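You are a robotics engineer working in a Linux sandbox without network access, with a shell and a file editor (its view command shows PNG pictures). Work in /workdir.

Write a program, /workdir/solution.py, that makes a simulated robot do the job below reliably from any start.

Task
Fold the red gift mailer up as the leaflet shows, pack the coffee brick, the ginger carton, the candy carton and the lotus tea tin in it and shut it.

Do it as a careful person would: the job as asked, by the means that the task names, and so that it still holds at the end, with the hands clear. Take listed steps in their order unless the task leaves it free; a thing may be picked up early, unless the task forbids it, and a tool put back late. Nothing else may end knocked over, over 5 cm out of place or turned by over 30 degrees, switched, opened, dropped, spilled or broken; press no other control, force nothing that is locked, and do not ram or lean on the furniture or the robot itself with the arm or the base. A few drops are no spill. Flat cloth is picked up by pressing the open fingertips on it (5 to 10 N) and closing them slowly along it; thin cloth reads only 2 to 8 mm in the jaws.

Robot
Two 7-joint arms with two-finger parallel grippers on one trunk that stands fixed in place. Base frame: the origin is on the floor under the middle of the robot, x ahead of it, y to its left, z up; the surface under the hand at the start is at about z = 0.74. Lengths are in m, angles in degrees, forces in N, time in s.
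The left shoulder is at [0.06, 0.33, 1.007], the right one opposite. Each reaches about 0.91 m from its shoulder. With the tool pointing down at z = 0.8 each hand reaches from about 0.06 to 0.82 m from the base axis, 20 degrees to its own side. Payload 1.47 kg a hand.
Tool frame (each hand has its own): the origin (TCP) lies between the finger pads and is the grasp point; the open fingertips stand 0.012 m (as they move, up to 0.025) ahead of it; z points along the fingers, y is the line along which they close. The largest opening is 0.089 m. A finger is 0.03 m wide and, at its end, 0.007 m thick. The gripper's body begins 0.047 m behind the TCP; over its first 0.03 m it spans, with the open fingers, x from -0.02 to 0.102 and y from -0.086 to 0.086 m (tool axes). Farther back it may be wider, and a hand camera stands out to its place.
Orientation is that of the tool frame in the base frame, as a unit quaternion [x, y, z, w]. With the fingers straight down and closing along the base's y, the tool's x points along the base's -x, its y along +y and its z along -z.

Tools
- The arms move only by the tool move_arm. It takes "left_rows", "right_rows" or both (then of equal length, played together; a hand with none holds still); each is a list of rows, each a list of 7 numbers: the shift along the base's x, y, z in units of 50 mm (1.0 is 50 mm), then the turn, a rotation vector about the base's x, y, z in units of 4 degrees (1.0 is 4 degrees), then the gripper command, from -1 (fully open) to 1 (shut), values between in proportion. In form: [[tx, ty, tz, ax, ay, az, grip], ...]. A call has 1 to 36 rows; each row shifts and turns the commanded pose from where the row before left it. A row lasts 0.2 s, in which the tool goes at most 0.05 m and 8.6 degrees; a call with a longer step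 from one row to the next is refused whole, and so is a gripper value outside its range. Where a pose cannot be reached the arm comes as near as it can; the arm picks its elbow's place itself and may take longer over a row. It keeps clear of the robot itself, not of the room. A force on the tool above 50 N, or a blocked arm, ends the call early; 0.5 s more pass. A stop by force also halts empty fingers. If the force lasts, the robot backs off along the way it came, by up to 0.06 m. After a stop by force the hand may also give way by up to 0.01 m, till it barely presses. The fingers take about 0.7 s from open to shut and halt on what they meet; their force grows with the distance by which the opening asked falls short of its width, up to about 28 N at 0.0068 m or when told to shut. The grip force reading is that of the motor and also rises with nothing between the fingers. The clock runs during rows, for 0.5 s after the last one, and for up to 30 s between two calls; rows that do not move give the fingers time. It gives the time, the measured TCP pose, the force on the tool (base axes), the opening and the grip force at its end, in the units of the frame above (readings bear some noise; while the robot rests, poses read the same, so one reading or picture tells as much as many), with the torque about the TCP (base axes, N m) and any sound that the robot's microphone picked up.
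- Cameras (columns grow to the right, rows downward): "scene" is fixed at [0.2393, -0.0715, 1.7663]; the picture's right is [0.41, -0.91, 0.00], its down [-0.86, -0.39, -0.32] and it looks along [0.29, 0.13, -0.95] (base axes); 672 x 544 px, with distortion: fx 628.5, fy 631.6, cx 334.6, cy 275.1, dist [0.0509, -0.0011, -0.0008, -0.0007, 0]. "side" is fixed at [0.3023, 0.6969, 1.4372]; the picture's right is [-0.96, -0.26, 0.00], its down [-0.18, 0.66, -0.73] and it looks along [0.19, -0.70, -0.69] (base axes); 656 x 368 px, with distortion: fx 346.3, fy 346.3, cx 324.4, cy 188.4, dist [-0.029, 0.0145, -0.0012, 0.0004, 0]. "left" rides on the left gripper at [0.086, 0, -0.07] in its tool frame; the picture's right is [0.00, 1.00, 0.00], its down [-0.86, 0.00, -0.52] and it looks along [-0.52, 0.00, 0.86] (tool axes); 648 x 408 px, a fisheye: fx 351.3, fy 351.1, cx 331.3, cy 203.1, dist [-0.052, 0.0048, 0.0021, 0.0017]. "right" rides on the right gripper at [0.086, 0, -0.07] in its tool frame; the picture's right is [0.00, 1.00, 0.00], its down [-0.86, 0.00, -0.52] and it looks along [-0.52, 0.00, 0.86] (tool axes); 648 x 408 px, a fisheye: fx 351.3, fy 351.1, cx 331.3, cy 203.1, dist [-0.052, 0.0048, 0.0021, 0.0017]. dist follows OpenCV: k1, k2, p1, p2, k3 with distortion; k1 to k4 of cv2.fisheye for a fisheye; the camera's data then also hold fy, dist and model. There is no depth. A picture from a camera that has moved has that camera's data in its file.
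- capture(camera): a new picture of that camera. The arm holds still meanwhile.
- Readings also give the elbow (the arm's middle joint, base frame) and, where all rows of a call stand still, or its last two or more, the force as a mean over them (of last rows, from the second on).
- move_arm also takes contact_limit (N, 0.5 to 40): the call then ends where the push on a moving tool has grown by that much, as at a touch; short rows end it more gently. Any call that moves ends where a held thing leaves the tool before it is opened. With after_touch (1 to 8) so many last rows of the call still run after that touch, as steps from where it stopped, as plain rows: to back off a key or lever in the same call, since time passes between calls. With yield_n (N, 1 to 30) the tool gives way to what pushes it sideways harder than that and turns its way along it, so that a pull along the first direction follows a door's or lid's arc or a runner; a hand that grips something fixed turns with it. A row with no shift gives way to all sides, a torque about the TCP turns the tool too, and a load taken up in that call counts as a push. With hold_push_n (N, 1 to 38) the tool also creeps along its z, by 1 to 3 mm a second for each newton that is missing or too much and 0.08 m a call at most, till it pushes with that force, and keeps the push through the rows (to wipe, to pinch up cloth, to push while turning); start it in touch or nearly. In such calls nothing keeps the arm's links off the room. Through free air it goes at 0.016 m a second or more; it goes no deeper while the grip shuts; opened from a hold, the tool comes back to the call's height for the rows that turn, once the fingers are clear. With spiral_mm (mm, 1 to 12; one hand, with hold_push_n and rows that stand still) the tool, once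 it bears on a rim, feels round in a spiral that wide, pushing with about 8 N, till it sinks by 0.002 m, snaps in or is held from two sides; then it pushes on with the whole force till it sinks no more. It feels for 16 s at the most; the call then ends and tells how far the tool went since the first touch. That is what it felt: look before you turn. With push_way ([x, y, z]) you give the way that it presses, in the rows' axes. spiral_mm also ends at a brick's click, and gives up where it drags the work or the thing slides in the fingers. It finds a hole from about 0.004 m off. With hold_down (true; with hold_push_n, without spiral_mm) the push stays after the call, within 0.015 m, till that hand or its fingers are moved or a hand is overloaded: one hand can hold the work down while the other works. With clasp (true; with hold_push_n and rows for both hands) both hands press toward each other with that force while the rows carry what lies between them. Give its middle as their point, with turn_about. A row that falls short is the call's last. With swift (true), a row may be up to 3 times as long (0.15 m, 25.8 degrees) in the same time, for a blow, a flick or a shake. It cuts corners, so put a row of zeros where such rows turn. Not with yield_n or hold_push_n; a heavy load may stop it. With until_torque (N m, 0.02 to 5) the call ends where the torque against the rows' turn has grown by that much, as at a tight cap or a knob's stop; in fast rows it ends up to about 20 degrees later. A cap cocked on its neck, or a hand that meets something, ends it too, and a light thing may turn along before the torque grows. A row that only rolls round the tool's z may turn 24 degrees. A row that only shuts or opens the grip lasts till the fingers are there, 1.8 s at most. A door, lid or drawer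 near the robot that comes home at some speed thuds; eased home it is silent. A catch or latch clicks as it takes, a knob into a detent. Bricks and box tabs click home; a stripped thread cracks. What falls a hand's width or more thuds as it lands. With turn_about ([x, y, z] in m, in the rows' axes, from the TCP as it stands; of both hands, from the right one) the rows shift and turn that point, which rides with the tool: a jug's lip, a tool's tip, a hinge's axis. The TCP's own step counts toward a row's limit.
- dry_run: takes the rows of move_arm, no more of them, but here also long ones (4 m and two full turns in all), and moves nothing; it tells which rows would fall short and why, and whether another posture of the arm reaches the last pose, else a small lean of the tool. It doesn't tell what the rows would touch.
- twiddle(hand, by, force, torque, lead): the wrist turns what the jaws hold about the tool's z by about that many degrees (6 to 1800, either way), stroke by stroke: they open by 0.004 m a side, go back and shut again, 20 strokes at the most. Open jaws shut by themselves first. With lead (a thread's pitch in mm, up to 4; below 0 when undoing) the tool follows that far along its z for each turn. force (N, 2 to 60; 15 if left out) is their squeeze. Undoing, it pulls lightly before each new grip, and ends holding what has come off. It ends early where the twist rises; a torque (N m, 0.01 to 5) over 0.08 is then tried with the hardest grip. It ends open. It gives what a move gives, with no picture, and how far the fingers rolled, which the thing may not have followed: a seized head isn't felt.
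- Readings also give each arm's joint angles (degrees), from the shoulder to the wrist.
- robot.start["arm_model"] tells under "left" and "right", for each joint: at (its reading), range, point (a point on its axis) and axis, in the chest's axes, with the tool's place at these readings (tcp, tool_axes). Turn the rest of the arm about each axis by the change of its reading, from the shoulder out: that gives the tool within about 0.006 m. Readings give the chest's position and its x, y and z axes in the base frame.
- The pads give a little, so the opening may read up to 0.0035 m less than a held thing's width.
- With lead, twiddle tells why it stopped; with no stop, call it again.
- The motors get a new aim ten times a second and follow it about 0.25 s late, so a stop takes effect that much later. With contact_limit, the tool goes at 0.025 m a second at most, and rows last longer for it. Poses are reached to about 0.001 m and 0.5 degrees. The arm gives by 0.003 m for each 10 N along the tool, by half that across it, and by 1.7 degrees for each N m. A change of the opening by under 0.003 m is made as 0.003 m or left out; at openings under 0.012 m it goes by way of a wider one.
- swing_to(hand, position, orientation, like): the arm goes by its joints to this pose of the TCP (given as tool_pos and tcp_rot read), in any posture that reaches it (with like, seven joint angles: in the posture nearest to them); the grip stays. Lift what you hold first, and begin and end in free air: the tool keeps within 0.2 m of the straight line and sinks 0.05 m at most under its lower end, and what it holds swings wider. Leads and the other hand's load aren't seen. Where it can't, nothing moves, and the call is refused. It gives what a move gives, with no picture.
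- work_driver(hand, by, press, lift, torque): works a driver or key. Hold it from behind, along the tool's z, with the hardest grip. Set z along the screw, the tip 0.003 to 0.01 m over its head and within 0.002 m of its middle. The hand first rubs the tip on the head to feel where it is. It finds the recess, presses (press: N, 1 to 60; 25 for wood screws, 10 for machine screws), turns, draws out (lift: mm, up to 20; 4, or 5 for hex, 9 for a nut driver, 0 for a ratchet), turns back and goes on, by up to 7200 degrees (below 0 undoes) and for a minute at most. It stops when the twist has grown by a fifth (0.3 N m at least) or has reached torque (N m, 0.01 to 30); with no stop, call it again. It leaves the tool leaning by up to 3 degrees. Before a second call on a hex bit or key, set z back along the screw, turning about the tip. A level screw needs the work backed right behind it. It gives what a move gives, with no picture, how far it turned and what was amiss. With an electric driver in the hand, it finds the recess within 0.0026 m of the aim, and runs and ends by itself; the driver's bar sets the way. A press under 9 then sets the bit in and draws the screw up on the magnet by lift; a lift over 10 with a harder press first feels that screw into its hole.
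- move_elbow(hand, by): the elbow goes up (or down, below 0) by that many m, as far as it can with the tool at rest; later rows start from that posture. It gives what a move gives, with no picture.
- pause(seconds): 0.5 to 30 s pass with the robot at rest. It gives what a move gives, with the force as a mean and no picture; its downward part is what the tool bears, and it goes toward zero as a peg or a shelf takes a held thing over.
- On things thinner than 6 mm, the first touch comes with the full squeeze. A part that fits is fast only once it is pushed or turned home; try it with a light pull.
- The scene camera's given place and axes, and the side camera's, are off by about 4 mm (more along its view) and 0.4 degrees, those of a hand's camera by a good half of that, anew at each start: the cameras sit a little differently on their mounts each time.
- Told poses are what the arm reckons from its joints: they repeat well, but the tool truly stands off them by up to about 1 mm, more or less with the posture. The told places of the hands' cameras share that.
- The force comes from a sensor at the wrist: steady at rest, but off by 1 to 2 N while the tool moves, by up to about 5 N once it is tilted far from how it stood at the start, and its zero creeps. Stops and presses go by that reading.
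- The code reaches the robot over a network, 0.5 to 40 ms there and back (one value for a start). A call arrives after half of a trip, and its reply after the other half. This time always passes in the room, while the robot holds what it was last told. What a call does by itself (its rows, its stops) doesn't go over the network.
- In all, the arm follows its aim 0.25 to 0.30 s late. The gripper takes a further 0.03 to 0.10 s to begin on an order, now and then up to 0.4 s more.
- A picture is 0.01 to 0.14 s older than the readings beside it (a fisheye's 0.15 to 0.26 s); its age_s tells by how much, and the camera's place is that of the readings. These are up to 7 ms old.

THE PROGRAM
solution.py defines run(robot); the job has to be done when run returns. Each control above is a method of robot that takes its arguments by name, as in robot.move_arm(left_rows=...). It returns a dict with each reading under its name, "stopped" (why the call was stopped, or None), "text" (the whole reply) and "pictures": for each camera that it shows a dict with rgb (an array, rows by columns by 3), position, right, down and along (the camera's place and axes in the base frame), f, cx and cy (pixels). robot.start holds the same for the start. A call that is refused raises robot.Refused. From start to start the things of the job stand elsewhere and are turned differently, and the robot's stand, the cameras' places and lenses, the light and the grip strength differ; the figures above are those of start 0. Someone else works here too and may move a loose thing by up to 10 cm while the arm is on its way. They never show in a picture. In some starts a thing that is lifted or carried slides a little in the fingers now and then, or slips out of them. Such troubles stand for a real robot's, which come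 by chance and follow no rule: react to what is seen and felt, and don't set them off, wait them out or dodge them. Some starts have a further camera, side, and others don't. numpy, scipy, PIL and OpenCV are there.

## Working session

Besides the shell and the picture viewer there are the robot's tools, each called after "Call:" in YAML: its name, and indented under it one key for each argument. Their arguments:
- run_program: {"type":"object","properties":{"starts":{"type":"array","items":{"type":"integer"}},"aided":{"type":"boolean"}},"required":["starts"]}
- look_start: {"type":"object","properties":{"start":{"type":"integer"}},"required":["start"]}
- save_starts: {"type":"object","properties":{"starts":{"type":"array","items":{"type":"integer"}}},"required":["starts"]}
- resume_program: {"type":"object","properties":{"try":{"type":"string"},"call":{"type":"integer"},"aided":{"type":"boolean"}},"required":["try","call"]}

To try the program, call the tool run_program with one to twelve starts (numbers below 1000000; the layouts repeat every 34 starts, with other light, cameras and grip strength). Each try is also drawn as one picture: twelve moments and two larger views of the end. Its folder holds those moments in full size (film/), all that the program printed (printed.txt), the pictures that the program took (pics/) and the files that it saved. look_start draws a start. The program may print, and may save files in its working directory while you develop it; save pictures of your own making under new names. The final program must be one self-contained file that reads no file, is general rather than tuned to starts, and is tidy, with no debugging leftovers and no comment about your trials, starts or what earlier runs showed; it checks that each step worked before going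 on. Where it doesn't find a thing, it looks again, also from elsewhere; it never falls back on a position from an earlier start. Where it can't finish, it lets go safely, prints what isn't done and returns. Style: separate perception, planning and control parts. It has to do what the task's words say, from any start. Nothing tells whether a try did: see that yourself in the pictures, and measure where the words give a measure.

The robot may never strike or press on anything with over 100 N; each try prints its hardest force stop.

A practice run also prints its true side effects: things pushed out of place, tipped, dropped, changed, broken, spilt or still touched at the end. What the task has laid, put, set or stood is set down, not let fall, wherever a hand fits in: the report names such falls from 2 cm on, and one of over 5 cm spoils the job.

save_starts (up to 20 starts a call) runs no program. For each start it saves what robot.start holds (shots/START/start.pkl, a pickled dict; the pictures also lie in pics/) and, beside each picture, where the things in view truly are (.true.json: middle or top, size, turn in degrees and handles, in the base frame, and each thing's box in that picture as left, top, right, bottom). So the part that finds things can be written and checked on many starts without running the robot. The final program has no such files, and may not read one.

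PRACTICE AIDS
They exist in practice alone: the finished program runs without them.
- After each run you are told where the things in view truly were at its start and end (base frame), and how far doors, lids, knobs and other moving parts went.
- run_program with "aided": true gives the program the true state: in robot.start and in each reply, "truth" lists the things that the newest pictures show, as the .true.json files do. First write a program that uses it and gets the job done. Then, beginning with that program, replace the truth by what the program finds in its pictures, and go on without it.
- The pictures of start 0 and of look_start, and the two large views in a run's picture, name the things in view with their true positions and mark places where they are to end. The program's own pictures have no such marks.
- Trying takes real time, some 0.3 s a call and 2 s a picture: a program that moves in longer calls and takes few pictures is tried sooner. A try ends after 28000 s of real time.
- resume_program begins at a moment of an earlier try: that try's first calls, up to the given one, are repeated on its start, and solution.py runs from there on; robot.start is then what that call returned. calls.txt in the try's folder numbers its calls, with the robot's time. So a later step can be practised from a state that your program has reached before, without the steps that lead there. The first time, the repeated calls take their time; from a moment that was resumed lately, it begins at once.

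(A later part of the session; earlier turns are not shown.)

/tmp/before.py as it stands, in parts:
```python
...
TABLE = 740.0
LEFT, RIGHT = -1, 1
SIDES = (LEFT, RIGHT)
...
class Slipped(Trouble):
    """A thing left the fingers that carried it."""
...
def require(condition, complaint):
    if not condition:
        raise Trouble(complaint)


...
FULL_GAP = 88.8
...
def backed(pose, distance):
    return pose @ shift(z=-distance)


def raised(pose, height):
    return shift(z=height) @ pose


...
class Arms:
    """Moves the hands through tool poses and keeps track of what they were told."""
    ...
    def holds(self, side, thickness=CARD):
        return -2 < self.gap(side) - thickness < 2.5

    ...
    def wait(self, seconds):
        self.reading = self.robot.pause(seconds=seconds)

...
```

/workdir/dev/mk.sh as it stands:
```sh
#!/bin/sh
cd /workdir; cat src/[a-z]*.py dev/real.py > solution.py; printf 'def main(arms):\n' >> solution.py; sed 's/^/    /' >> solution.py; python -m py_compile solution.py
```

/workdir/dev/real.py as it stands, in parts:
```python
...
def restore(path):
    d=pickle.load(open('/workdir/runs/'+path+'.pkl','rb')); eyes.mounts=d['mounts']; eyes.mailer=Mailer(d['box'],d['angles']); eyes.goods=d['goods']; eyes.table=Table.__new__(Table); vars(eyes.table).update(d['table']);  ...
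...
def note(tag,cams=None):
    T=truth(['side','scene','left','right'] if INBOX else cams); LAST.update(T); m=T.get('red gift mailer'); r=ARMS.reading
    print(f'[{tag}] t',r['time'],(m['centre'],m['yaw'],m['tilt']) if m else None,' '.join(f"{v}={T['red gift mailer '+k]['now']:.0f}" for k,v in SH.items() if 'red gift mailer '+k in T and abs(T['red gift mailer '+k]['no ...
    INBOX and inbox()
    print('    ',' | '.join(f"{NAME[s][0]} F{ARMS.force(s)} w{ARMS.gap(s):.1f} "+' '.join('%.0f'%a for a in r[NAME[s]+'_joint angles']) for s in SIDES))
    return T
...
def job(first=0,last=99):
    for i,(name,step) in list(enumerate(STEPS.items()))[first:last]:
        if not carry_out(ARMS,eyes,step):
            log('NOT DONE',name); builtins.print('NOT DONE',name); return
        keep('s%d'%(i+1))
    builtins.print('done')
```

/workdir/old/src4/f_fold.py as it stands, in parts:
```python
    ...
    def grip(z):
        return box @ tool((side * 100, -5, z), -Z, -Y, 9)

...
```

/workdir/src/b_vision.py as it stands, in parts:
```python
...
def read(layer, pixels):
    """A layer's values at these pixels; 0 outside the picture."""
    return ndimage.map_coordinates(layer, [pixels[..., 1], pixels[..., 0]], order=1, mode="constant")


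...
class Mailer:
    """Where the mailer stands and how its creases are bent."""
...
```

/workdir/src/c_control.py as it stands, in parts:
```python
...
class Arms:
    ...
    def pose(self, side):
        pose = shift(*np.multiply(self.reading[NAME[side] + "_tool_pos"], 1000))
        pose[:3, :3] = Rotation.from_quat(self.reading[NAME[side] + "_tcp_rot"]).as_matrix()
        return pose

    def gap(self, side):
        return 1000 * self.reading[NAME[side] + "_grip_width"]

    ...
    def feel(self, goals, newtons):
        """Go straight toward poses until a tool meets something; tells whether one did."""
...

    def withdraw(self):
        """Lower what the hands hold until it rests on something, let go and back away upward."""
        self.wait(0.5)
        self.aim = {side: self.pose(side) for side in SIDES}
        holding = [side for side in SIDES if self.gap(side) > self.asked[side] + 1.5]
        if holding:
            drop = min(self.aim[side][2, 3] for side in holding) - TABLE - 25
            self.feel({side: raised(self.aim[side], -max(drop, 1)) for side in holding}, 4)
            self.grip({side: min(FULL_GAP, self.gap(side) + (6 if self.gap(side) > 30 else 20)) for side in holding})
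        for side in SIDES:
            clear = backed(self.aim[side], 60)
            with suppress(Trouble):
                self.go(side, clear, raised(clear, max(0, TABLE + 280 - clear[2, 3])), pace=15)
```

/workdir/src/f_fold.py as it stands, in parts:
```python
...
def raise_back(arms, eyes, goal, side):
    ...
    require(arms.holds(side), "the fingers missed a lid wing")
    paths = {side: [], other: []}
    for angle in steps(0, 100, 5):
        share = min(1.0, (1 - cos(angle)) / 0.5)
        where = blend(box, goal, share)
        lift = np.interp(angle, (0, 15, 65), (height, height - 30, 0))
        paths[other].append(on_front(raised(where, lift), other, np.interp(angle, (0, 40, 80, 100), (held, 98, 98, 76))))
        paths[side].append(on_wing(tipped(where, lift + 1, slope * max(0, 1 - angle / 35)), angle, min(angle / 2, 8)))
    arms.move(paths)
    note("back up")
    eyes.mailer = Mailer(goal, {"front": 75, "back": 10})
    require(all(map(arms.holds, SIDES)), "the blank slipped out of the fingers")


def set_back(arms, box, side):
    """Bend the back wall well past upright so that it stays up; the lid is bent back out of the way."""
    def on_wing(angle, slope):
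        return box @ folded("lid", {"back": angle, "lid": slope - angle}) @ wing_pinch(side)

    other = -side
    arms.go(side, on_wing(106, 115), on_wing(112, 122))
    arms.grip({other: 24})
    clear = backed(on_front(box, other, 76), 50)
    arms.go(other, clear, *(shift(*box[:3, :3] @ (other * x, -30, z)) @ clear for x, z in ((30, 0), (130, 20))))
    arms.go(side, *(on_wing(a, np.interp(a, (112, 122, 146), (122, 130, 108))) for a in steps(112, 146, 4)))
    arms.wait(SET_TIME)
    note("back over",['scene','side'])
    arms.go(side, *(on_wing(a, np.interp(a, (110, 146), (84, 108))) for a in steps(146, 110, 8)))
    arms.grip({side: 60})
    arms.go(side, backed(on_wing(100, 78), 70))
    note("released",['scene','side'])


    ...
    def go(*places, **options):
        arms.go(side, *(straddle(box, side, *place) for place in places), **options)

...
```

Call:
resume_program:
  try: "074_start133"
  call: 104
  aided: true

```text
start 133: the program ran to its end; ended at 305 s after 109 calls; force stops 0; side effects: none; picture: runs/076_start133/film.png
truly, at the start (base frame, m): red gift mailer middle [0.525, 0.094, 0.741], turned -87.0 degrees; coffee brick middle [0.708, 0.323, 0.753], turned 153.0 degrees; red gift mailer inside top [0.529, 0.094, 0.743], turned -87.0 degrees; ginger carton middle [0.732, 0.448, 0.752], turned 174.0 degrees; candy carton middle [0.417, -0.236, 0.751], turned -43.0 degrees; lotus tea tin middle [0.708, -0.386, 0.753], turned -97.0 degrees; red gift mailer left inner wall middle [0.515, 0.292, 0.741], turned to 0.0 degrees (shut 90.0, open 0.0); red gift mailer left wall top middle [0.516, 0.26, 0.741], turned to 0.0 degrees (shut 90.0, open 0.0); red gift mailer left back ear middle [0.607, 0.225,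 0.741], turned to 0.0 degrees (shut 90.0, open 0.0); red gift mailer left outer wall middle [0.518, 0.227, 0.741], turned to -0.0 degrees (shut 90.0, open 0.0); red gift mailer left lid wing middle [0.698, 0.217, 0.741], turned to 0.0 degrees (shut 90.0, open 0.0); red gift mailer left front ear middle [0.43, 0.216, 0.741], turned to -0.0 degrees (shut 90.0, open 0.0); red gift mailer right inner wall middle [0.535, -0.104, 0.741], turned to 0.0 degrees (shut 90.0, open 0.0); red gift mailer right front ear middle [0.442, -0.037, 0.741], turned to -0.0 degrees (shut 90.0, open 0.0); red gift mailer back wall middle [0.615, 0.099, 0.741], turned to -0.0 degrees (shut 90.0, open 0.0); red gift mailer right wall top middle [0.533, -0.072, 0.741], turned to 0.0 degrees (shut 90.0, open 0.0)
truly, at the end (base frame, m): red gift mailer middle [0.484, 0.002, 0.741], turned -90.0 degrees; coffee brick middle [0.708, 0.323, 0.753], turned 153.0 degrees; red gift mailer inside top [0.488, 0.002, 0.743], turned -90.0 degrees; ginger carton middle [0.732, 0.448, 0.752], turned 174.0 degrees; candy carton middle [0.39, -0.306, 0.751], turned -90.0 degrees; lotus tea tin middle [0.708, -0.386, 0.753], turned -97.0 degrees; red gift mailer left lid wing middle [0.596, 0.116, 0.848], turned to 1.1 degrees (shut 90.0, open 0.0); red gift mailer right front ear middle [0.446, -0.098, 0.774], turned to 89.4 degrees (shut 90.0, open 0.0); red gift mailer right inner wall middle [0.484, -0.196, 0.743], turned to 0.2 degrees (shut 90.0, open 0.0); red gift mailer right wall top middle [0.484, -0.164, 0.742], turned to 0.3 degrees (shut 90.0, open 0.0); red gift mailer right lid wing middle [0.597, -0.112, 0.848], turned to 0.6 degrees (shut 90.0, open 0.0); red gift mailer left inner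 wall middle [0.484, 0.2, 0.742], turned to 0.3 degrees (shut 90.0, open 0.0); red gift mailer right outer wall middle [0.484, -0.131, 0.742], turned to 0.5 degrees (shut 90.0, open 0.0); red gift mailer right back ear middle [0.53, -0.1, 0.778], turned to 85.8 degrees (shut 90.0, open 0.0); red gift mailer left front ear middle [0.446, 0.103, 0.774], turned to 88.7 degrees (shut 90.0, open 0.0); red gift mailer left back ear middle [0.53, 0.104, 0.778], turned to 86.8 degrees (shut 90.0, open 0.0)
truly, parts that move: red gift mailer left inner wall turns from 90 (shut) to 0 (open) degrees: 0 at the start, 0 to 0.3 on the way, 0.3 at the end; red gift mailer left wall top turns from 90 (shut) to 0 (open) degrees: 0 at the start, 0 to 0.3 on the way, 0.3 at the end; red gift mailer left back ear turns from 90 (shut) to 0 (open) degrees: 0 at the start, -1 to 152.9 on the way, 86.8 at the end; red gift mailer left outer wall turns from 90 (shut) to 0 (open) degrees: -0 at the start, -0.3 to 0.9 on the way, 0.2 at the end; red gift mailer left lid wing turns from 90 (shut) to 0 (open) degrees: 0 at the start, 0 to 1.1 on the way, 1.1 at the end; red gift mailer left front ear turns from 90 (shut) to 0 (open) degrees: -0 at the start, -6.7 to 156.2 on the way, 88.7 at the end; red gift mailer right inner wall turns from 90 (shut) to 0 (open) degrees: 0 at the start, 0 to 0.2 on the way, 0.2 at the end; red gift mailer right front ear turns from 90 (shut) to 0 (open) degrees: -0 at the start, -29.1 to 156.9 on the way, 89.4 at the end
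done
```

```bash
cd /workdir && head -24 runs/076_start133/log.txt | cut -c1-200; (echo "LEN,CUT,WHO=20,8,LEFT"; cat dev/stage_slip.txt) | sh dev/mk.sh
```

```text
KEYS [('heard', 'thud')]
   >> 143.9 heard: thud
[dropped] t 145.4 ([0.402, 0.001, 0.742], -89.0, 0) F=65 rf=-4
     l F[ 0.3  0.1 -0.4] w44.7 -55 43 128 137 -64 79 9 | r F[ 0.7 -1.  -0.6] w60.0 -70 28 78 100 13 70 0
Trouble: the blank slipped out of the fingers
[trouble] t 148.0 ([0.402, 0.001, 0.742], -89.0, 0) F=65 rf=-4
     l F[ 0.3  0.1 -0.4] w0.0 -55 43 128 137 -64 79 9 | r F[ 0.6 -0.8 -0.6] w60.0 -70 28 78 100 13 70 1
   see mailer [400.7   1.3 -89.5] err [-1.3  0.3 -0.5] F=53(?) B=0(?) L=-1(?) n 430 0.98
[retaken] t 172.2 ([0.4, 0.001, 0.742], -89.0, 0) F=57 rf=-4
     l F[ 0.4  0.1 -0.2] w2.7 -64 -6 122 152 -74 24 38 | r F[-0.  -0.1  0.4] w60.0 -78 52 116 131 -45 82 -122
[front over] t 182.5 ([0.421, 0.0, 0.742], -90.0, 0) F=139 rf=-7 lf=-6
     l F[ 0.4 -0.9  1.6] w3.3 -130 -52 152 83 38 100 -79 | r F[ 0.1 -0.1  0.2] w60.0 -78 52 116 131 -45 82 -122
   see slope [-15.9  -0.6  -1.1  -2.4   1.5   0.2  -0.2] 305 0.9023668639053254 16
[at wing] t 197.1 ([0.426, 0.0, 0.936], -90.0, 16) F=44 rf=-3
     l F[ 0.5  0.1 -0.8] w2.7 20 -30 34 143 -11 44 -30 | r F[ 0.7 -2.4 -1.7] w60.0 -46 84 65 83 23 71 -9
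[back up] t 203.9 ([0.498, 0.0, 0.742], -91.0, 0) F=77 B=93 L=16 rf=-3
     l F[-2.8  1.3 -1.7] w3.3 30 13 11 136 -30 23 -24 | r F[ 3.8 -3.3 -0.4] w3.3 -78 92 78 131 -19 31 -105
[back over] t 216.8 ([0.494, 0.002, 0.742], -89.0, 0) L=-28 rf=-3 rb=-4
     l F[ 0.3  0.4 -0. ] w24.0 25 -18 5 158 -11 28 -50 | r F[-3.2 -5.  13.2] w3.3 -83 93 74 138 -21 29 -108
[released] t 221.7 ([0.487, 0.001, 0.741], -90.0, 0) F=77
     l F[0.3 0.5 0.1] w24.0 25 -18 5 158 -11 28 -50 | r F[ 0.6 -1.8 -1.6] w60.3 -73 85 79 112 -5 53 -84
   see mailer [483.7   2.4 -89.9] err [-3.3  1.4  0.1] F=78(?) B=75(?) L=-7(?) rf=-1(-3) n 576 0.98
KEPT s2 231.6
[back ear] t 247.2 ([0.485, 0.003, 0.742], -90.0, 1) F=87 B=69 rf=-3 rb=151
```

Call:
resume_program:
  try: "074_start133"
  call: 104
  aided: true

```text
start 133: the program ran to its end; ended at 324 s after 116 calls; force stops 0; side effects: none; picture: runs/077_start133/film.png
truly, at the start (base frame, m): red gift mailer middle [0.525, 0.094, 0.741], turned -87.0 degrees; coffee brick middle [0.708, 0.323, 0.753], turned 153.0 degrees; red gift mailer inside top [0.529, 0.094, 0.743], turned -87.0 degrees; ginger carton middle [0.732, 0.448, 0.752], turned 174.0 degrees; candy carton middle [0.417, -0.236, 0.751], turned -43.0 degrees; lotus tea tin middle [0.708, -0.386, 0.753], turned -97.0 degrees; red gift mailer left inner wall middle [0.515, 0.292, 0.741], turned to 0.0 degrees (shut 90.0, open 0.0); red gift mailer left wall top middle [0.516, 0.26, 0.741], turned to 0.0 degrees (shut 90.0, open 0.0); red gift mailer left back ear middle [0.607, 0.225, 0.741], turned to 0.0 degrees (shut 90.0, open 0.0); red gift mailer left outer wall middle [0.518, 0.227, 0.741], turned to -0.0 degrees (shut 90.0, open 0.0);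 red gift mailer left lid wing middle [0.698, 0.217, 0.741], turned to 0.0 degrees (shut 90.0, open 0.0); red gift mailer left front ear middle [0.43, 0.216, 0.741], turned to -0.0 degrees (shut 90.0, open 0.0); red gift mailer right inner wall middle [0.535, -0.104, 0.741], turned to 0.0 degrees (shut 90.0, open 0.0); red gift mailer right front ear middle [0.442, -0.037, 0.741], turned to -0.0 degrees (shut 90.0, open 0.0); red gift mailer back wall middle [0.615, 0.099, 0.741], turned to -0.0 degrees (shut 90.0, open 0.0); red gift mailer right wall top middle [0.533, -0.072, 0.741], turned to 0.0 degrees (shut 90.0, open 0.0)
truly, at the end (base frame, m): red gift mailer middle [0.444, 0.03, 0.742], turned -113.0 degrees; coffee brick middle [0.708, 0.323, 0.753], turned 153.0 degrees; red gift mailer inside top [0.448, 0.029, 0.743], turned -113.0 degrees; ginger carton middle [0.732, 0.448, 0.752], turned 174.0 degrees; candy carton middle [0.39, -0.306, 0.751], turned -90.0 degrees; lotus tea tin middle [0.708, -0.386, 0.753], turned -97.0 degrees; red gift mailer right lid wing middle [0.548, -0.137, 0.786], turned to 1.4 degrees (shut 90.0, open 0.0); red gift mailer front wall middle [0.384, 0.055, 0.77], turned to 80.6 degrees (shut 90.0, open 0.0); red gift mailer tuck flap middle [0.644, -0.054, 0.847], turned to -0.0 degrees (shut 90.0, open 0.0); red gift mailer right front ear middle [0.334, -0.061, 0.769], turned to -2.1 degrees (shut 90.0, open 0.0); red gift mailer left front ear middle [0.433, 0.172, 0.769], turned to -0.3 degrees (shut 90.0, open 0.0); red gift mailer right back ear middle [0.477, -0.121, 0.742], turned to 0.8 degrees (shut 90.0, open 0.0); red gift mailer lid middle [0.591, -0.031, 0.785], turned to 47.6 degrees (shut 90.0, open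 0.0); red gift mailer right outer wall middle [0.393, -0.093, 0.742], turned to -0.0 degrees (shut 90.0, open 0.0); red gift mailer back wall middle [0.527, -0.005, 0.742], turned to -0.4 degrees (shut 90.0, open 0.0); red gift mailer right wall top middle [0.38, -0.123, 0.742], turned to 0.1 degrees (shut 90.0, open 0.0)
truly, parts that move: red gift mailer left inner wall turns from 90 (shut) to 0 (open) degrees: 0 at the start, 0 to 0 on the way, -0 at the end; red gift mailer left wall top turns from 90 (shut) to 0 (open) degrees: 0 at the start, -0.4 to 0.1 on the way, 0 at the end; red gift mailer left back ear turns from 90 (shut) to 0 (open) degrees: 0 at the start, 0 to 0.2 on the way, 0.2 at the end; red gift mailer left outer wall turns from 90 (shut) to 0 (open) degrees: -0 at the start, -0.2 to 2.2 on the way, 1 at the end; red gift mailer left lid wing turns from 90 (shut) to 0 (open) degrees: 0 at the start, 0 to 0.1 on the way, 0.1 at the end; red gift mailer left front ear turns from 90 (shut) to 0 (open) degrees: -0 at the start, -6.6 to -0 on the way, -0.3 at the end; red gift mailer right inner wall turns from 90 (shut) to 0 (open) degrees: 0 at the start, -0.1 to 0.1 on the way, 0.1 at the end; red gift mailer right front ear turns from 90 (shut) to 0 (open) degrees: -0 at the start, -8.2 to -0 on the way, -2.1 at the end
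NOT DONE fold the back wall up
```

```bash
cd /workdir && cat runs/077_start133/log.txt | cut -c1-240
```

```text
   see slope [-15.7  -1.2   0.6  -1.7  -2.    0.2   0.1] 323 0.9584569732937686 17
[at wing] t 146.4 ([0.427, -0.001, 0.934], -90.0, 17) F=44 rf=-3
     l F[ 0.4  0.2 -1. ] w2.7 -55 43 128 137 -64 78 9 | r F[ 0.5 -2.4 -1.7] w60.0 -45 83 64 82 24 72 -9
[dropped] t 153.4 ([0.483, -0.002, 0.785], -91.0, 44) F=80 L=5
     l F[-0.2 -0.   0. ] w44.7 -34 54 90 116 -49 78 -15 | r F[ 0.5 -2.  -1.9] w3.3 -53 79 77 94 7 59 -57
[back up] t 158.8 ([0.438, -0.001, 0.758], -90.0, 15) F=80 B=9 L=83
     l F[-0.1  0.2  0.1] w0.0 -32 49 78 130 -78 57 5 | r F[ 0.6 -2.  -1. ] w3.3 -77 90 78 131 -16 30 -106
Trouble: the blank slipped out of the fingers
[trouble] t 158.8 ([0.438, -0.001, 0.758], -90.0, 15) F=80 B=9 L=83
     l F[-0.1  0.2  0.1] w0.0 -32 49 78 130 -78 57 5 | r F[ 0.6 -2.  -1. ] w3.3 -77 90 78 131 -16 30 -106
   >> 163.7 stopped in row 17 (right hand): the force on the tool changed by as much as was asked; the commanded pose now lies on the row's line, as far along as the tool got
   see mailer [ 432.6  -38.4 -102.1] err [24.6 -5.4 -0.1] F=49(?) B=-5(?) L=-13(49) n 82 0.84
[retaken] t 191.5 ([0.43, -0.036, 0.745], -102.0, 1) F=52 rf=-3
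     l F[ 0.3  0.1 -0.3] w2.7 -16 22 69 147 -104 41 38 | r F[0.1 0.1 0.4] w22.8 -79 51 116 131 -45 81 -122
[front over] t 202.1 ([0.439, 0.0, 0.744], -91.0, 2) F=137 B=2 L=48 rf=-5 lf=-4
     l F[-0.2 -1.2  0.9] w3.3 -11 71 61 81 -23 95 -37 | r F[0.1 0.  0.3] w22.8 -79 51 116 131 -45 81 -122
   see slope [-2.4  3.7  5.3 -4.7  3.8  1.1  3.3] 61 0.7176470588235294 17
[at wing] t 216.8 ([0.424, 0.003, 0.939], -89.0, 17) F=43 L=48 rf=-4
     l F[ 0.6  0.4 -0.9] w2.7 19 -30 35 143 -10 44 -31 | r F[ 0.5 -2.2 -1.6] w60.0 -47 79 70 83 22 71 -15
   see slope [-11.8   3.7  -0.9  -5.1   5.    0.9   2. ] 90 0.6617647058823529 19
[at wing] t 225.2 ([0.423, 0.003, 0.938], -89.0, 19) F=41 L=45 rf=-4
     l F[ 0.4  0.3 -0.8] w2.7 19 -30 35 143 -10 44 -31 | r F[ 0.5 -2.5 -2. ] w60.0 -46 82 66 83 23 71 -11
   see slope [-10.7   2.7  -1.6  -4.6   0.5   0.8   2.1] 104 0.7536231884057971 19
[at wing] t 233.6 ([0.422, 0.003, 0.934], -89.0, 23) F=37 L=54 rf=-4 rw=2
     l F[ 0.   0.8 -0.9] w3.3 19 -30 35 143 -10 44 -30 | r F[ 1.2 -2.9 -1.9] w60.0 -46 81 66 83 23 71 -12
Trouble: the fingers missed a lid wing
[trouble] t 238.1 ([0.418, 0.003, 0.927], -89.0, 30) F=30 rf=-4
     l F[ 0.6  0.3 -0.9] w2.7 19 -30 35 143 -10 44 -30 | r F[ 0.5 -0.9 -0.4] w60.0 -72 29 79 101 12 69 1
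   >> 251.5 stopped in row 20 (left hand): the force on the tool changed by as much as was asked; the commanded pose now lies on the row's line, as far along as the tool got
   see mailer [425.7   1.2 -89.4] err [-1.3  0.2 -0.4] F=59(?) B=17(?) L=4(?) n 249 0.85
[retaken] t 282.1 ([0.427, 0.001, 0.742], -89.0, 0) F=62 rf=-4
     l F[ 0.6  0.5 -0.3] w2.7 -60 -13 111 150 -51 13 13 | r F[0.2 0.  0.3] w60.0 -78 51 116 131 -45 81 -122
[front over] t 292.5 ([0.427, 0.001, 0.742], -90.0, 0) F=139 L=48 rf=-8 lf=-7
     l F[ 0.1 -1.6  1.4] w2.7 -130 -54 150 81 39 102 -80 | r F[0.2 0.1 0.1] w60.0 -78 51 116 131 -45 81 -122
   see slope [-15.5  34.1  -1.7  -1.5  -1.4   0.2   0.2] 157 0.8440860215053764 16
[at wing] t 307.4 ([0.427, 0.001, 0.935], -90.0, 16) F=44 L=48 rf=-3
     l F[ 0.7  0.4 -0.8] w2.7 7 -35 46 143 2 43 -40 | r F[ 0.6 -2.2 -1.8] w60.3 -50 76 74 89 18 67 -31
[back up] t 314.3 ([0.49, 0.0, 0.761], -93.0, 19) F=97 L=100 Ro=2 Lo=2 rw=7
     l F[-11.    7.6  12.5] w3.9 15 14 26 135 -34 26 -22 | r F[ 9.3 -4.2  1.9] w10.8 -78 91 78 131 -17 30 -107
Trouble: the blank slipped out of the fingers
[trouble] t 314.3 ([0.49, 0.0, 0.761], -93.0, 19) F=97 L=100 Ro=2 Lo=2 rw=7
     l F[-11.    7.6  12.5] w3.9 15 14 26 135 -34 26 -22 | r F[ 9.3 -4.2  1.9] w10.8 -78 91 78 131 -17 30 -107
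   >> 316.4 stopped in row 2 (left hand): the force on the tool changed by as much as was asked; the commanded pose now lies on the row's line, as far along as the tool got
   miss left 321.1 [ 3.3  0.8 -0.4] F 0.8 ["left joints allow a turn about the tool's z of: [130.0, -270.0]"]
   miss right 324.2 [-4.3  3.5 -1.2] F 2.6 ["right joints allow a turn about the tool's z of: [320.0, -100.0]"]
NOT DONE fold the back wall up
```

View /workdir/runs/077_start133/film.png

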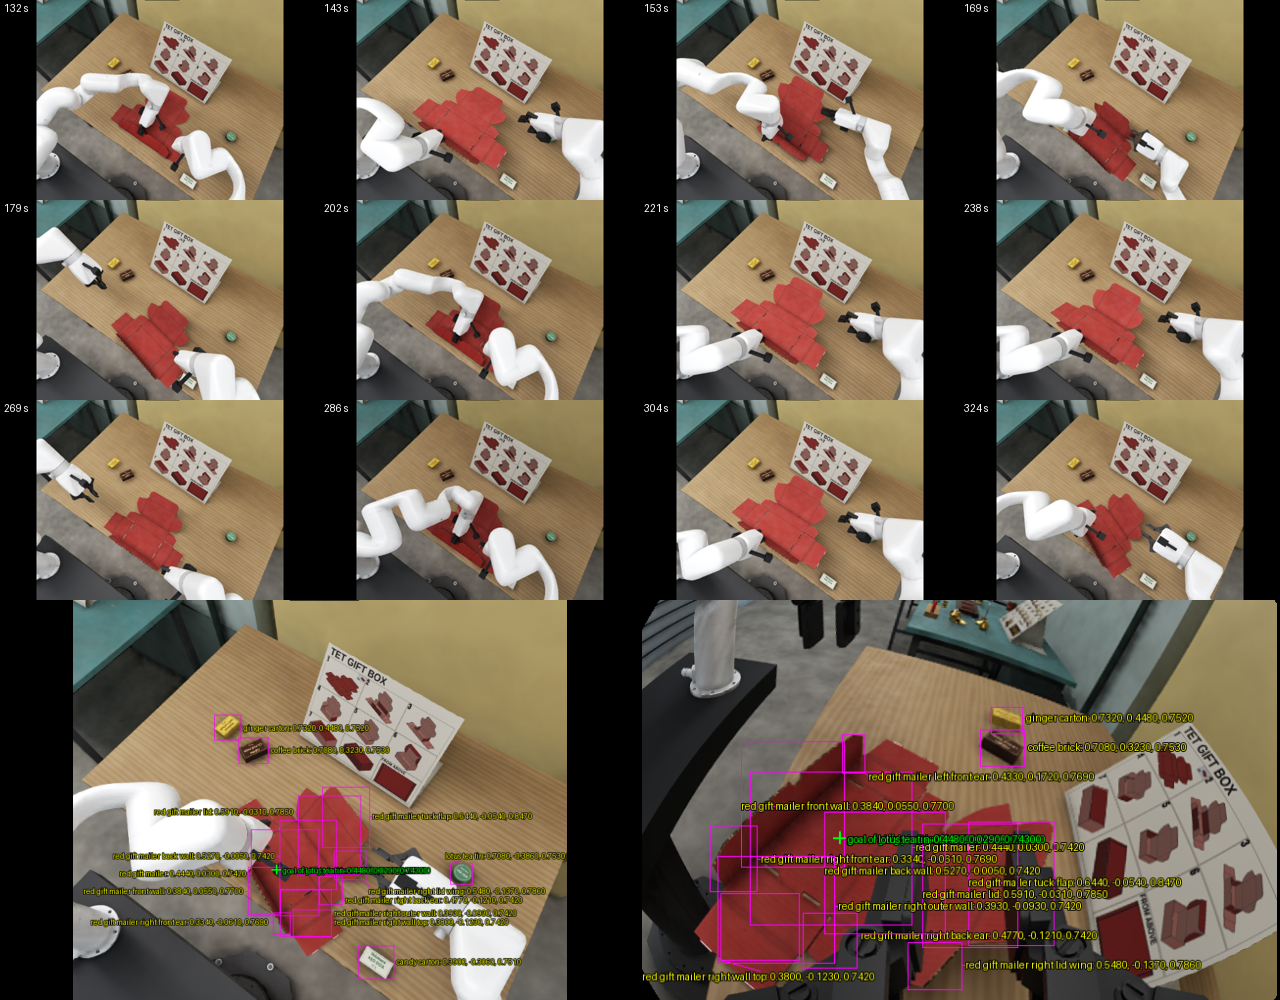

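```bash
cd /workdir && python - <<'EOF'
p='src/f_fold.py'; s=open(p).read()
old='''    arms.move(paths)
    note("back up")
    eyes.mailer = Mailer(goal, {"front": 75, "back": 10})
    require(all(map(arms.holds, SIDES)), "the blank slipped out of the fingers")
'''
new='''    eyes.mailer = Mailer(goal, {"front": 75, "back": 10})
    with suppress(Slipped):
        arms.move(paths, carrying=True)
        note("back up")
        if all(map(arms.holds, SIDES)):
            return
    arms.wait(0.5)
    if arms.holds(side):
        arms.go(side, grip, pace=25)
    raise Slipped("the blank slipped out of the fingers")
'''
assert old in s; open(p,'w').write(s.replace(old,new))
EOF
cat > dev/stage_slip.txt <<'EOF'
restore('074_start133/s1')
_move=Arms.move; staged=[1]
def move(self,paths,**k):
    n=max(map(len,paths.values()))
    if staged and len(paths)==2 and n==LEN:
        staged.pop()
        _move(self,{s:p[:CUT] for s,p in paths.items()},**k)
        self.grip({WHO:45})
        if WHO==RIGHT: self.go(WHO,backed(self.aim[WHO],50))
        self.wait(1.0); note('dropped',['side','scene']); self.grip({WHO:0})
        if k.get('carrying'): raise Slipped('staged')
        paths={s:p[min(CUT,len(p)-1):] for s,p in paths.items()}
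    return _move(self,paths,**k)
Arms.move=move
job(1,2)
EOF
(echo "LEN,CUT,WHO=20,8,LEFT"; cat dev/stage_slip.txt) | sh dev/mk.sh
```

```text
(no output)
```

Call:
resume_program:
  try: "074_start133"
  call: 104
  aided: true

```text
start 133: the program ran to its end; ended at 186 s after 40 calls; force stops 0; side effects: none; picture: runs/078_start133/film.png
truly, at the start (base frame, m): red gift mailer middle [0.525, 0.094, 0.741], turned -87.0 degrees; coffee brick middle [0.708, 0.323, 0.753], turned 153.0 degrees; red gift mailer inside top [0.529, 0.094, 0.743], turned -87.0 degrees; ginger carton middle [0.732, 0.448, 0.752], turned 174.0 degrees; candy carton middle [0.417, -0.236, 0.751], turned -43.0 degrees; lotus tea tin middle [0.708, -0.386, 0.753], turned -97.0 degrees; red gift mailer left inner wall middle [0.515, 0.292, 0.741], turned to 0.0 degrees (shut 90.0, open 0.0); red gift mailer left wall top middle [0.516, 0.26, 0.741], turned to 0.0 degrees (shut 90.0, open 0.0); red gift mailer left back ear middle [0.607, 0.225, 0.741], turned to 0.0 degrees (shut 90.0, open 0.0); red gift mailer left outer wall middle [0.518, 0.227, 0.741], turned to -0.0 degrees (shut 90.0, open 0.0); red gift mailer left lid wing middle [0.698, 0.217, 0.741], turned to 0.0 degrees (shut 90.0, open 0.0); red gift mailer left front ear middle [0.43, 0.216, 0.741], turned to -0.0 degrees (shut 90.0, open 0.0); red gift mailer right inner wall middle [0.535, -0.104, 0.741], turned to 0.0 degrees (shut 90.0, open 0.0); red gift mailer right front ear middle [0.442, -0.037, 0.741], turned to -0.0 degrees (shut 90.0, open 0.0); red gift mailer back wall middle [0.615, 0.099, 0.741], turned to -0.0 degrees (shut 90.0, open 0.0); red gift mailer right wall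 top middle [0.533, -0.072, 0.741], turned to 0.0 degrees (shut 90.0, open 0.0)
truly, at the end (base frame, m): red gift mailer middle [0.442, -0.044, 0.743], turned -96.0 degrees; coffee brick middle [0.708, 0.323, 0.753], turned 153.0 degrees; red gift mailer inside top [0.446, -0.045, 0.745], turned -96.0 degrees; ginger carton middle [0.732, 0.448, 0.752], turned 174.0 degrees; candy carton middle [0.39, -0.307, 0.751], turned -90.0 degrees; lotus tea tin middle [0.727, -0.445, 0.753], turned -98.0 degrees; red gift mailer right lid wing middle [0.609, -0.176, 0.746], turned to -9.5 degrees (shut 90.0, open 0.0); red gift mailer right back ear middle [0.517, -0.18, 0.745], turned to -0.2 degrees (shut 90.0, open 0.0); red gift mailer lid middle [0.619, -0.063, 0.748], turned to 5.1 degrees (shut 90.0, open 0.0); red gift mailer tuck flap middle [0.703, -0.071, 0.756], turned to -0.1 degrees (shut 90.0, open 0.0); red gift mailer back wall middle [0.532, -0.054, 0.743], turned to -0.1 degrees (shut 90.0, open 0.0); red gift mailer right outer wall middle [0.428, -0.177, 0.745], turned to -0.2 degrees (shut 90.0, open 0.0); red gift mailer right wall top middle [0.425, -0.209, 0.745], turned to 0.2 degrees (shut 90.0, open 0.0); red gift mailer right inner wall middle [0.421, -0.241, 0.746], turned to 0.2 degrees (shut 90.0, open 0.0); red gift mailer left front ear middle [0.389, 0.089, 0.769], turned to -0.9 degrees (shut 90.0, open 0.0); red gift mailer right front ear middle [0.362, -0.163, 0.772], turned to -3.4 degrees (shut 90.0, open 0.0)
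truly, parts that move: red gift mailer left inner wall turns from 90 (shut) to 0 (open) degrees: 0 at the start, 0 to 0.7 on the way, 0.7 at the end; red gift mailer left wall top turns from 90 (shut) to 0 (open) degrees: 0 at the start, -0.3 to 1.1 on the way, 0.6 at the end; red gift mailer left back ear turns from 90 (shut) to 0 (open) degrees: 0 at the start, 0 to 1 on the way, 1 at the end; red gift mailer left outer wall turns from 90 (shut) to 0 (open) degrees: -0 at the start, -0 to 1.2 on the way, 0.7 at the end; red gift mailer left lid wing turns from 90 (shut) to 0 (open) degrees: 0 at the start, 0 to 0.1 on the way, 0.1 at the end; red gift mailer left front ear turns from 90 (shut) to 0 (open) degrees: -0 at the start, -0.9 to -0 on the way, -0.9 at the end; red gift mailer right inner wall turns from 90 (shut) to 0 (open) degrees: 0 at the start, -0.3 to 0.2 on the way, 0.2 at the end; red gift mailer right front ear turns from 90 (shut) to 0 (open) degrees: -0 at the start, -3.4 to -0 on the way, -3.4 at the end
NOT DONE fold the back wall up
```

```bash
cd /workdir && cat runs/078_start133/log.txt | grep -v '^     l' | cut -c1-200; (echo "LEN,CUT,WHO=20,14,LEFT"; cat dev/stage_slip.txt) | sh dev/mk.sh
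```

```text
   see slope [-15.5  -1.2   0.3  -1.7  -1.6   0.3  -0. ] 324 0.9529411764705882 17
[at wing] t 146.4 ([0.427, -0.001, 0.935], -90.0, 17) F=44 rf=-3
[dropped] t 153.5 ([0.483, 0.0, 0.785], -91.0, 44) F=80 L=5
Trouble: the blank slipped out of the fingers
[trouble] t 158.5 ([0.411, -0.019, 0.883], -78.0, 37) F=80 B=-2 rw=-35
   >> 164.4 the right wrist leant on something, up to 55 N / hardest press of base, trunk or arm so far: 55 N / stops so far: 1 / stopped in row 22 (right hand): the arm was blocked (hand on something
   >> 165.6 the right wrist leant on something, up to 6 N / hardest press of base, trunk or arm so far: 55 N / stops so far: 1
   >> 167.9 the right wrist leant on something, up to 6 N / hardest press of base, trunk or arm so far: 55 N / stops so far: 1
   >> 172.1 the right wrist leant on something, up to 10 N / hardest press of base, trunk or arm so far: 55 N / stops so far: 1
   >> 173.8 right hand out of reach, approached as far as the arm can: row 5 (row 5: the arm is stretched; short by 0.003 m and 4.0 degrees) / hardest press of base, trunk or arm so far: 55 N / stops 
   miss left 173.8 [  3.1 -61.    8.6] F 0.5 ['right hand out of reach, approached as far as the arm can: row 5 (row 5: the arm is stretched; short by 0.003 m and 4.0 degrees)', "left joints allow a t
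   miss right 173.8 [73.6 12.   6.5] F 1.4 ['right hand out of reach, approached as far as the arm can: row 5 (row 5: the arm is stretched; short by 0.003 m and 4.0 degrees)', "left joints allow a tur
   >> 175.2 hardest press of base, trunk or arm so far: 55 N / stops so far: 1
   miss right 175.2 [73.6 10.8  6.7] F 2.0 ["left joints allow a turn about the tool's z of: [120.0, -270.0]", "right joints allow a turn about the tool's z of: [180.0, -180.0]"]
Trouble: the right hand fell short of a pose by 75 mm and 69 degrees
[trouble] t 175.2 ([0.442, -0.044, 0.743], -96.0, 1) F=79 L=5 rw=-10
   >> 176.2 hardest press of base, trunk or arm so far: 55 N / stops so far: 1
   >> 177.8 hardest press of base, trunk or arm so far: 55 N / stops so far: 1
   >> 178.6 right hand out of reach, approached as far as the arm can: row 1 (row 1: the arm is stretched; short by 0.014 m and 0.0 degrees) / hardest press of base, trunk or arm so far: 55 N / stops 
   miss right 178.6 [-36.4  43.8 -16. ] F 1.9 ['right hand out of reach, approached as far as the arm can: row 1 (row 1: the arm is stretched; short by 0.014 m and 0.0 degrees)', "right joints allow a
   >> 179.5 right hand out of reach, approached as far as the arm can: row 1 (row 1: the arm is stretched; short by 0.014 m and 0.0 degrees) / hardest press of base, trunk or arm so far: 55 N / stops 
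   miss right 179.5 [-36.1  42.5 -15.5] F 1.9 ['right hand out of reach, approached as far as the arm can: row 1 (row 1: the arm is stretched; short by 0.014 m and 0.0 degrees)', "right joints allow a
   >> 180.3 right hand out of reach, approached as far as the arm can: row 1 (row 1: the arm is stretched; short by 0.008 m and 7.0 degrees) / hardest press of base, trunk or arm so far: 55 N / stops 
   miss left 180.3 [ -0.7 -43.8  33. ] F 0.1 ['right hand out of reach, approached as far as the arm can: row 1 (row 1: the arm is stretched; short by 0.008 m and 7.0 degrees)', "left joints allow a t
   miss right 180.3 [95.7 12.5 10.2] F 1.9 ['right hand out of reach, approached as far as the arm can: row 1 (row 1: the arm is stretched; short by 0.008 m and 7.0 degrees)', "left joints allow a tur
   >> 181.4 hardest press of base, trunk or arm so far: 55 N / stops so far: 1
   miss right 181.4 [95.7 13.3 10.2] F 1.8 ["left joints allow a turn about the tool's z of: [100.0, -310.0]", "right joints allow a turn about the tool's z of: [190.0, -180.0]"]
Trouble: the right hand fell short of a pose by 97 mm and 85 degrees
[trouble] t 181.4 ([0.442, -0.044, 0.743], -96.0, 1) L=5 rw=-10
   >> 182.5 hardest press of base, trunk or arm so far: 55 N / stops so far: 1
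   >> 184.1 hardest press of base, trunk or arm so far: 55 N / stops so far: 1
   >> 184.8 right hand out of reach, approached as far as the arm can: row 1 (row 1: the arm is stretched; short by 0.015 m and 0.0 degrees) / hardest press of base, trunk or arm so far: 55 N / stops 
   miss right 184.8 [-37.8  43.9 -15.6] F 1.9 ['right hand out of reach, approached as far as the arm can: row 1 (row 1: the arm is stretched; short by 0.015 m and 0.0 degrees)', "right joints allow a
   >> 185.6 right hand out of reach, approached as far as the arm can: row 1 (row 1: the arm is stretched; short by 0.011 m and 0.0 degrees) / hardest press of base, trunk or arm so far: 55 N / stops 
   miss right 185.6 [-37.3  43.1 -15.9] F 1.8 ['right hand out of reach, approached as far as the arm can: row 1 (row 1: the arm is stretched; short by 0.011 m and 0.0 degrees)', "right joints allow a
NOT DONE fold the back wall up
```

```bash
cd /workdir && python - <<'EOF'
p='src/f_fold.py'; s=open(p).read()
old=s[s.index('    with suppress(Slipped):\n        arms.move(paths, carrying=True)'):s.index('def set_back')]
new='''    arms.move(paths, carrying=True)
    note("back up")
    require(all(map(arms.holds, SIDES)), "the blank slipped out of the fingers")


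'''
open(p,'w').write(s.replace(old,new))
p='src/c_control.py'; s=open(p).read()
old=s[s.index('    def withdraw(self):'):]
new='''    def withdraw(self):
        """Let go and back away upward; hands that point down first lower what they hold until it rests."""
        self.wait(0.5)
        self.aim = {side: self.pose(side) for side in SIDES}
        holding = [side for side in SIDES if self.gap(side) > self.asked[side] + 1.5]
        if holding:
            if all(self.aim[side][2, 2] < -0.6 for side in holding):
                drop = min(self.aim[side][2, 3] for side in holding) - TABLE - 25
                self.feel({side: raised(self.aim[side], -max(drop, 1)) for side in holding}, 4)
            self.grip({side: min(FULL_GAP, self.gap(side) + (6 if self.gap(side) > 30 else 20)) for side in holding})
        for side in SIDES:
            clear = backed(self.aim[side], 60)
            with suppress(Trouble):
                self.go(side, clear, raised(clear, max(0, TABLE + 280 - clear[2, 3])), pace=15)
'''
open(p,'w').write(s.replace(old,new))
EOF
sed -n '/^def halfway/,/^$/p;/^def tool/,/^$/p;/^def bearing/,/^$/p' src/*.py
(echo "LEN,CUT,WHO=20,8,LEFT"; cat dev/stage_slip.txt) | sh dev/mk.sh
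```

```text
def tool(point, along, camera, gap=0.0, offset=(0.0, 0.0)):
    """The tool pose whose fingers run along a direction, with the hand's camera toward another.

def bearing(pose, side):
    """Where a hand's camera points: 0 toward the robot, 90 toward the other hand, 180 ahead."""
    return wrap(np.degrees(np.arctan2(side * pose[1, 0], -pose[0, 0])) - 135) + 135

def halfway(start, goal, side):
    """The pose midway between two others, with the wrist turning the way that its joint allows."""
    twist = turn(Z, -side * (bearing(goal, side) - bearing(start, side)) / 2)
    return blend(moved_to(twist @ start, start[:3, 3]), moved_to(inverse(twist) @ goal, goal[:3, 3]), 0.5)
```

Call:
resume_program:
  try: "074_start133"
  call: 104
  aided: true

```text
start 133: the program ran to its end; ended at 236 s after 71 calls; force stops 0; side effects: none; picture: runs/079_start133/film.png
truly, at the start (base frame, m): red gift mailer middle [0.525, 0.094, 0.741], turned -87.0 degrees; coffee brick middle [0.708, 0.323, 0.753], turned 153.0 degrees; red gift mailer inside top [0.529, 0.094, 0.743], turned -87.0 degrees; ginger carton middle [0.732, 0.448, 0.752], turned 174.0 degrees; candy carton middle [0.417, -0.236, 0.751], turned -43.0 degrees; lotus tea tin middle [0.708, -0.386, 0.753], turned -97.0 degrees; red gift mailer left inner wall middle [0.515, 0.292, 0.741], turned to 0.0 degrees (shut 90.0, open 0.0); red gift mailer left wall top middle [0.516, 0.26, 0.741], turned to 0.0 degrees (shut 90.0, open 0.0); red gift mailer left back ear middle [0.607, 0.225, 0.741], turned to 0.0 degrees (shut 90.0, open 0.0); red gift mailer left outer wall middle [0.518, 0.227, 0.741], turned to -0.0 degrees (shut 90.0, open 0.0); red gift mailer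 left lid wing middle [0.698, 0.217, 0.741], turned to 0.0 degrees (shut 90.0, open 0.0); red gift mailer left front ear middle [0.43, 0.216, 0.741], turned to -0.0 degrees (shut 90.0, open 0.0); red gift mailer right inner wall middle [0.535, -0.104, 0.741], turned to 0.0 degrees (shut 90.0, open 0.0); red gift mailer right front ear middle [0.442, -0.037, 0.741], turned to -0.0 degrees (shut 90.0, open 0.0); red gift mailer back wall middle [0.615, 0.099, 0.741], turned to -0.0 degrees (shut 90.0, open 0.0); red gift mailer right wall top middle [0.533, -0.072, 0.741], turned to 0.0 degrees (shut 90.0, open 0.0)
truly, at the end (base frame, m): red gift mailer middle [0.487, -0.001, 0.741], turned -90.0 degrees; coffee brick middle [0.708, 0.323, 0.753], turned 153.0 degrees; red gift mailer inside top [0.491, -0.001, 0.743], turned -90.0 degrees; ginger carton middle [0.732, 0.448, 0.752], turned 174.0 degrees; candy carton middle [0.39, -0.306, 0.751], turned -90.0 degrees; lotus tea tin middle [0.708, -0.386, 0.753], turned -97.0 degrees; red gift mailer left lid wing middle [0.586, 0.113, 0.854], turned to 0.0 degrees (shut 90.0, open 0.0); red gift mailer right front ear middle [0.419, -0.127, 0.769], turned to -3.4 degrees (shut 90.0, open 0.0); red gift mailer right lid wing middle [0.585, -0.114, 0.854], turned to 0.8 degrees (shut 90.0, open 0.0); red gift mailer right inner wall middle [0.487, -0.199, 0.743], turned to -0.1 degrees (shut 90.0, open 0.0); red gift mailer right wall top middle [0.487, -0.167, 0.742], turned to 0.1 degrees (shut 90.0, open 0.0); red gift mailer left inner wall middle [0.487, 0.198, 0.742], turned to -0.0 degrees (shut 90.0, open 0.0); red gift mailer right outer wall middle [0.487, -0.134, 0.742], turned to 0.6 degrees (shut 90.0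, open 0.0); red gift mailer left front ear middle [0.42, 0.126, 0.769], turned to -0.9 degrees (shut 90.0, open 0.0); red gift mailer left back ear middle [0.555, 0.126, 0.769], turned to -1.0 degrees (shut 90.0, open 0.0); red gift mailer left wall top middle [0.487, 0.165, 0.742], turned to 0.1 degrees (shut 90.0, open 0.0)
truly, parts that move: red gift mailer left inner wall turns from 90 (shut) to 0 (open) degrees: 0 at the start, -0.1 to 0 on the way, -0 at the end; red gift mailer left wall top turns from 90 (shut) to 0 (open) degrees: 0 at the start, -0.2 to 0.1 on the way, 0.1 at the end; red gift mailer left back ear turns from 90 (shut) to 0 (open) degrees: 0 at the start, -1 to 0.1 on the way, -1 at the end; red gift mailer left outer wall turns from 90 (shut) to 0 (open) degrees: -0 at the start, -0.2 to 0.6 on the way, 0.1 at the end; red gift mailer left lid wing turns from 90 (shut) to 0 (open) degrees: 0 at the start, 0 to 0.1 on the way, 0 at the end; red gift mailer left front ear turns from 90 (shut) to 0 (open) degrees: -0 at the start, -6.3 to -0 on the way, -0.9 at the end; red gift mailer right inner wall turns from 90 (shut) to 0 (open) degrees: 0 at the start, -0.3 to 0 on the way, -0.1 at the end; red gift mailer right front ear turns from 90 (shut) to 0 (open) degrees: -0 at the start, -7.8 to -0 on the way, -3.4 at the end
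done
```

```bash
cd /workdir && cat runs/079_start133/log.txt | grep -v '^     l' | cut -c1-200; (echo "LEN,CUT,WHO=20,13,LEFT"; cat dev/stage_slip.txt) | sh dev/mk.sh
```

```text
   see slope [-15.5  -1.3  -0.3  -1.5  -1.5   0.3  -0.1] 319 0.9354838709677419 17
[at wing] t 146.4 ([0.427, 0.0, 0.934], -90.0, 17) F=44 rf=-3
[dropped] t 153.5 ([0.483, 0.0, 0.787], -92.0, 42) F=80 L=7 rw=-2
Trouble: staged
[trouble] t 155.3 ([0.483, 0.0, 0.787], -92.0, 42) F=80 L=7 rw=-2
   see mailer [ 476.2  -10.7 -102.2] err [-1.8  0.3 -0.2] F=79(80) B=1(?) L=4(?) n 570 0.96
[retaken] t 181.4 ([0.477, -0.011, 0.742], -102.0, 0) F=83 rf=-3
[front over] t 191.3 ([0.477, 0.0, 0.742], -90.0, 0) F=139 rf=-8 lf=-6
   see slope [-15.7   3.5   0.4  -2.3  -1.3   0.    0.2] 303 0.8938053097345132 16
[at wing] t 206.1 ([0.427, 0.0, 0.935], -90.0, 16) F=44 L=6 rf=-3
[back up] t 212.6 ([0.498, -0.001, 0.742], -91.0, 0) F=77 B=94 L=15 rf=-3
[back over] t 225.4 ([0.495, 0.0, 0.742], -89.0, 0) L=-28 rf=-3 rb=-4
[released] t 230.3 ([0.487, -0.001, 0.741], -90.0, 0) F=77
   see mailer [485.6  -0.2 -89.9] err [-1.4  0.8  0.1] F=77(?) B=75(?) L=-8(?) rf=-2(-3) n 531 0.97
KEPT s2 236.0
```

Call:
resume_program:
  try: "074_start133"
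  call: 104
  aided: true

```text
start 133: the program ran to its end; ended at 240 s after 72 calls; force stops 0; side effects: none; picture: runs/080_start133/film.png
truly, at the start (base frame, m): red gift mailer middle [0.525, 0.094, 0.741], turned -87.0 degrees; coffee brick middle [0.708, 0.323, 0.753], turned 153.0 degrees; red gift mailer inside top [0.529, 0.094, 0.743], turned -87.0 degrees; ginger carton middle [0.732, 0.448, 0.752], turned 174.0 degrees; candy carton middle [0.417, -0.236, 0.751], turned -43.0 degrees; lotus tea tin middle [0.708, -0.386, 0.753], turned -97.0 degrees; red gift mailer left inner wall middle [0.515, 0.292, 0.741], turned to 0.0 degrees (shut 90.0, open 0.0); red gift mailer left wall top middle [0.516, 0.26, 0.741], turned to 0.0 degrees (shut 90.0, open 0.0); red gift mailer left back ear middle [0.607, 0.225, 0.741], turned to 0.0 degrees (shut 90.0, open 0.0); red gift mailer left outer wall middle [0.518, 0.227, 0.741], turned to -0.0 degrees (shut 90.0, open 0.0); red gift mailer left lid wing middle [0.698, 0.217, 0.741], turned to 0.0 degrees (shut 90.0, open 0.0); red gift mailer left front ear middle [0.43, 0.216, 0.741], turned to -0.0 degrees (shut 90.0, open 0.0); red gift mailer right inner wall middle [0.535, -0.104, 0.741], turned to 0.0 degrees (shut 90.0, open 0.0); red gift mailer right front ear middle [0.442, -0.037, 0.741], turned to -0.0 degrees (shut 90.0, open 0.0); red gift mailer back wall middle [0.615, 0.099, 0.741], turned to -0.0 degrees (shut 90.0, open 0.0); red gift mailer right wall top middle [0.533, -0.072, 0.741], turned to 0.0 degrees (shut 90.0, open 0.0)
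truly, at the end (base frame, m): red gift mailer middle [0.487, 0.001, 0.741], turned -90.0 degrees; coffee brick middle [0.708, 0.323, 0.753], turned 153.0 degrees; red gift mailer inside top [0.491, 0.001, 0.743], turned -90.0 degrees; ginger carton middle [0.732, 0.448, 0.752], turned 174.0 degrees; candy carton middle [0.39, -0.306, 0.751], turned -90.0 degrees; lotus tea tin middle [0.708, -0.386, 0.753], turned -97.0 degrees; red gift mailer left lid wing middle [0.584, 0.115, 0.854], turned to 0.1 degrees (shut 90.0, open 0.0); red gift mailer right front ear middle [0.418, -0.126, 0.769], turned to -3.4 degrees (shut 90.0, open 0.0); red gift mailer right lid wing middle [0.585, -0.112, 0.854], turned to 0.8 degrees (shut 90.0, open 0.0); red gift mailer right inner wall middle [0.487, -0.197, 0.742], turned to -0.0 degrees (shut 90.0, open 0.0); red gift mailer right wall top middle [0.487, -0.165, 0.742], turned to 0.0 degrees (shut 90.0, open 0.0); red gift mailer left inner wall middle [0.486, 0.199, 0.742], turned to -0.0 degrees (shut 90.0, open 0.0); red gift mailer left front ear middle [0.419, 0.128, 0.769], turned to -0.9 degrees (shut 90.0, open 0.0); red gift mailer right outer wall middle [0.487, -0.132, 0.742], turned to 0.6 degrees (shut 90.0, open 0.0); red gift mailer left back ear middle [0.554, 0.128, 0.769], turned to -1.0 degrees (shut 90.0, open 0.0); red gift mailer left wall top middle [0.487, 0.167, 0.742], turned to 0.1 degrees (shut 90.0, open 0.0)
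truly, parts that move: red gift mailer left inner wall turns from 90 (shut) to 0 (open) degrees: 0 at the start, 0 to 0 on the way, -0 at the end; red gift mailer left wall top turns from 90 (shut) to 0 (open) degrees: 0 at the start, 0 to 0.2 on the way, 0.1 at the end; red gift mailer left back ear turns from 90 (shut) to 0 (open) degrees: 0 at the start, -1 to 0.1 on the way, -1 at the end; red gift mailer left outer wall turns from 90 (shut) to 0 (open) degrees: -0 at the start, -0 to 0.9 on the way, 0.1 at the end; red gift mailer left lid wing turns from 90 (shut) to 0 (open) degrees: 0 at the start, 0 to 0.1 on the way, 0.1 at the end; red gift mailer left front ear turns from 90 (shut) to 0 (open) degrees: -0 at the start, -6.4 to -0 on the way, -0.9 at the end; red gift mailer right inner wall turns from 90 (shut) to 0 (open) degrees: 0 at the start, 0 to 0 on the way, -0 at the end; red gift mailer right front ear turns from 90 (shut) to 0 (open) degrees: -0 at the start, -7.8 to -0 on the way, -3.4 at the end
done
```

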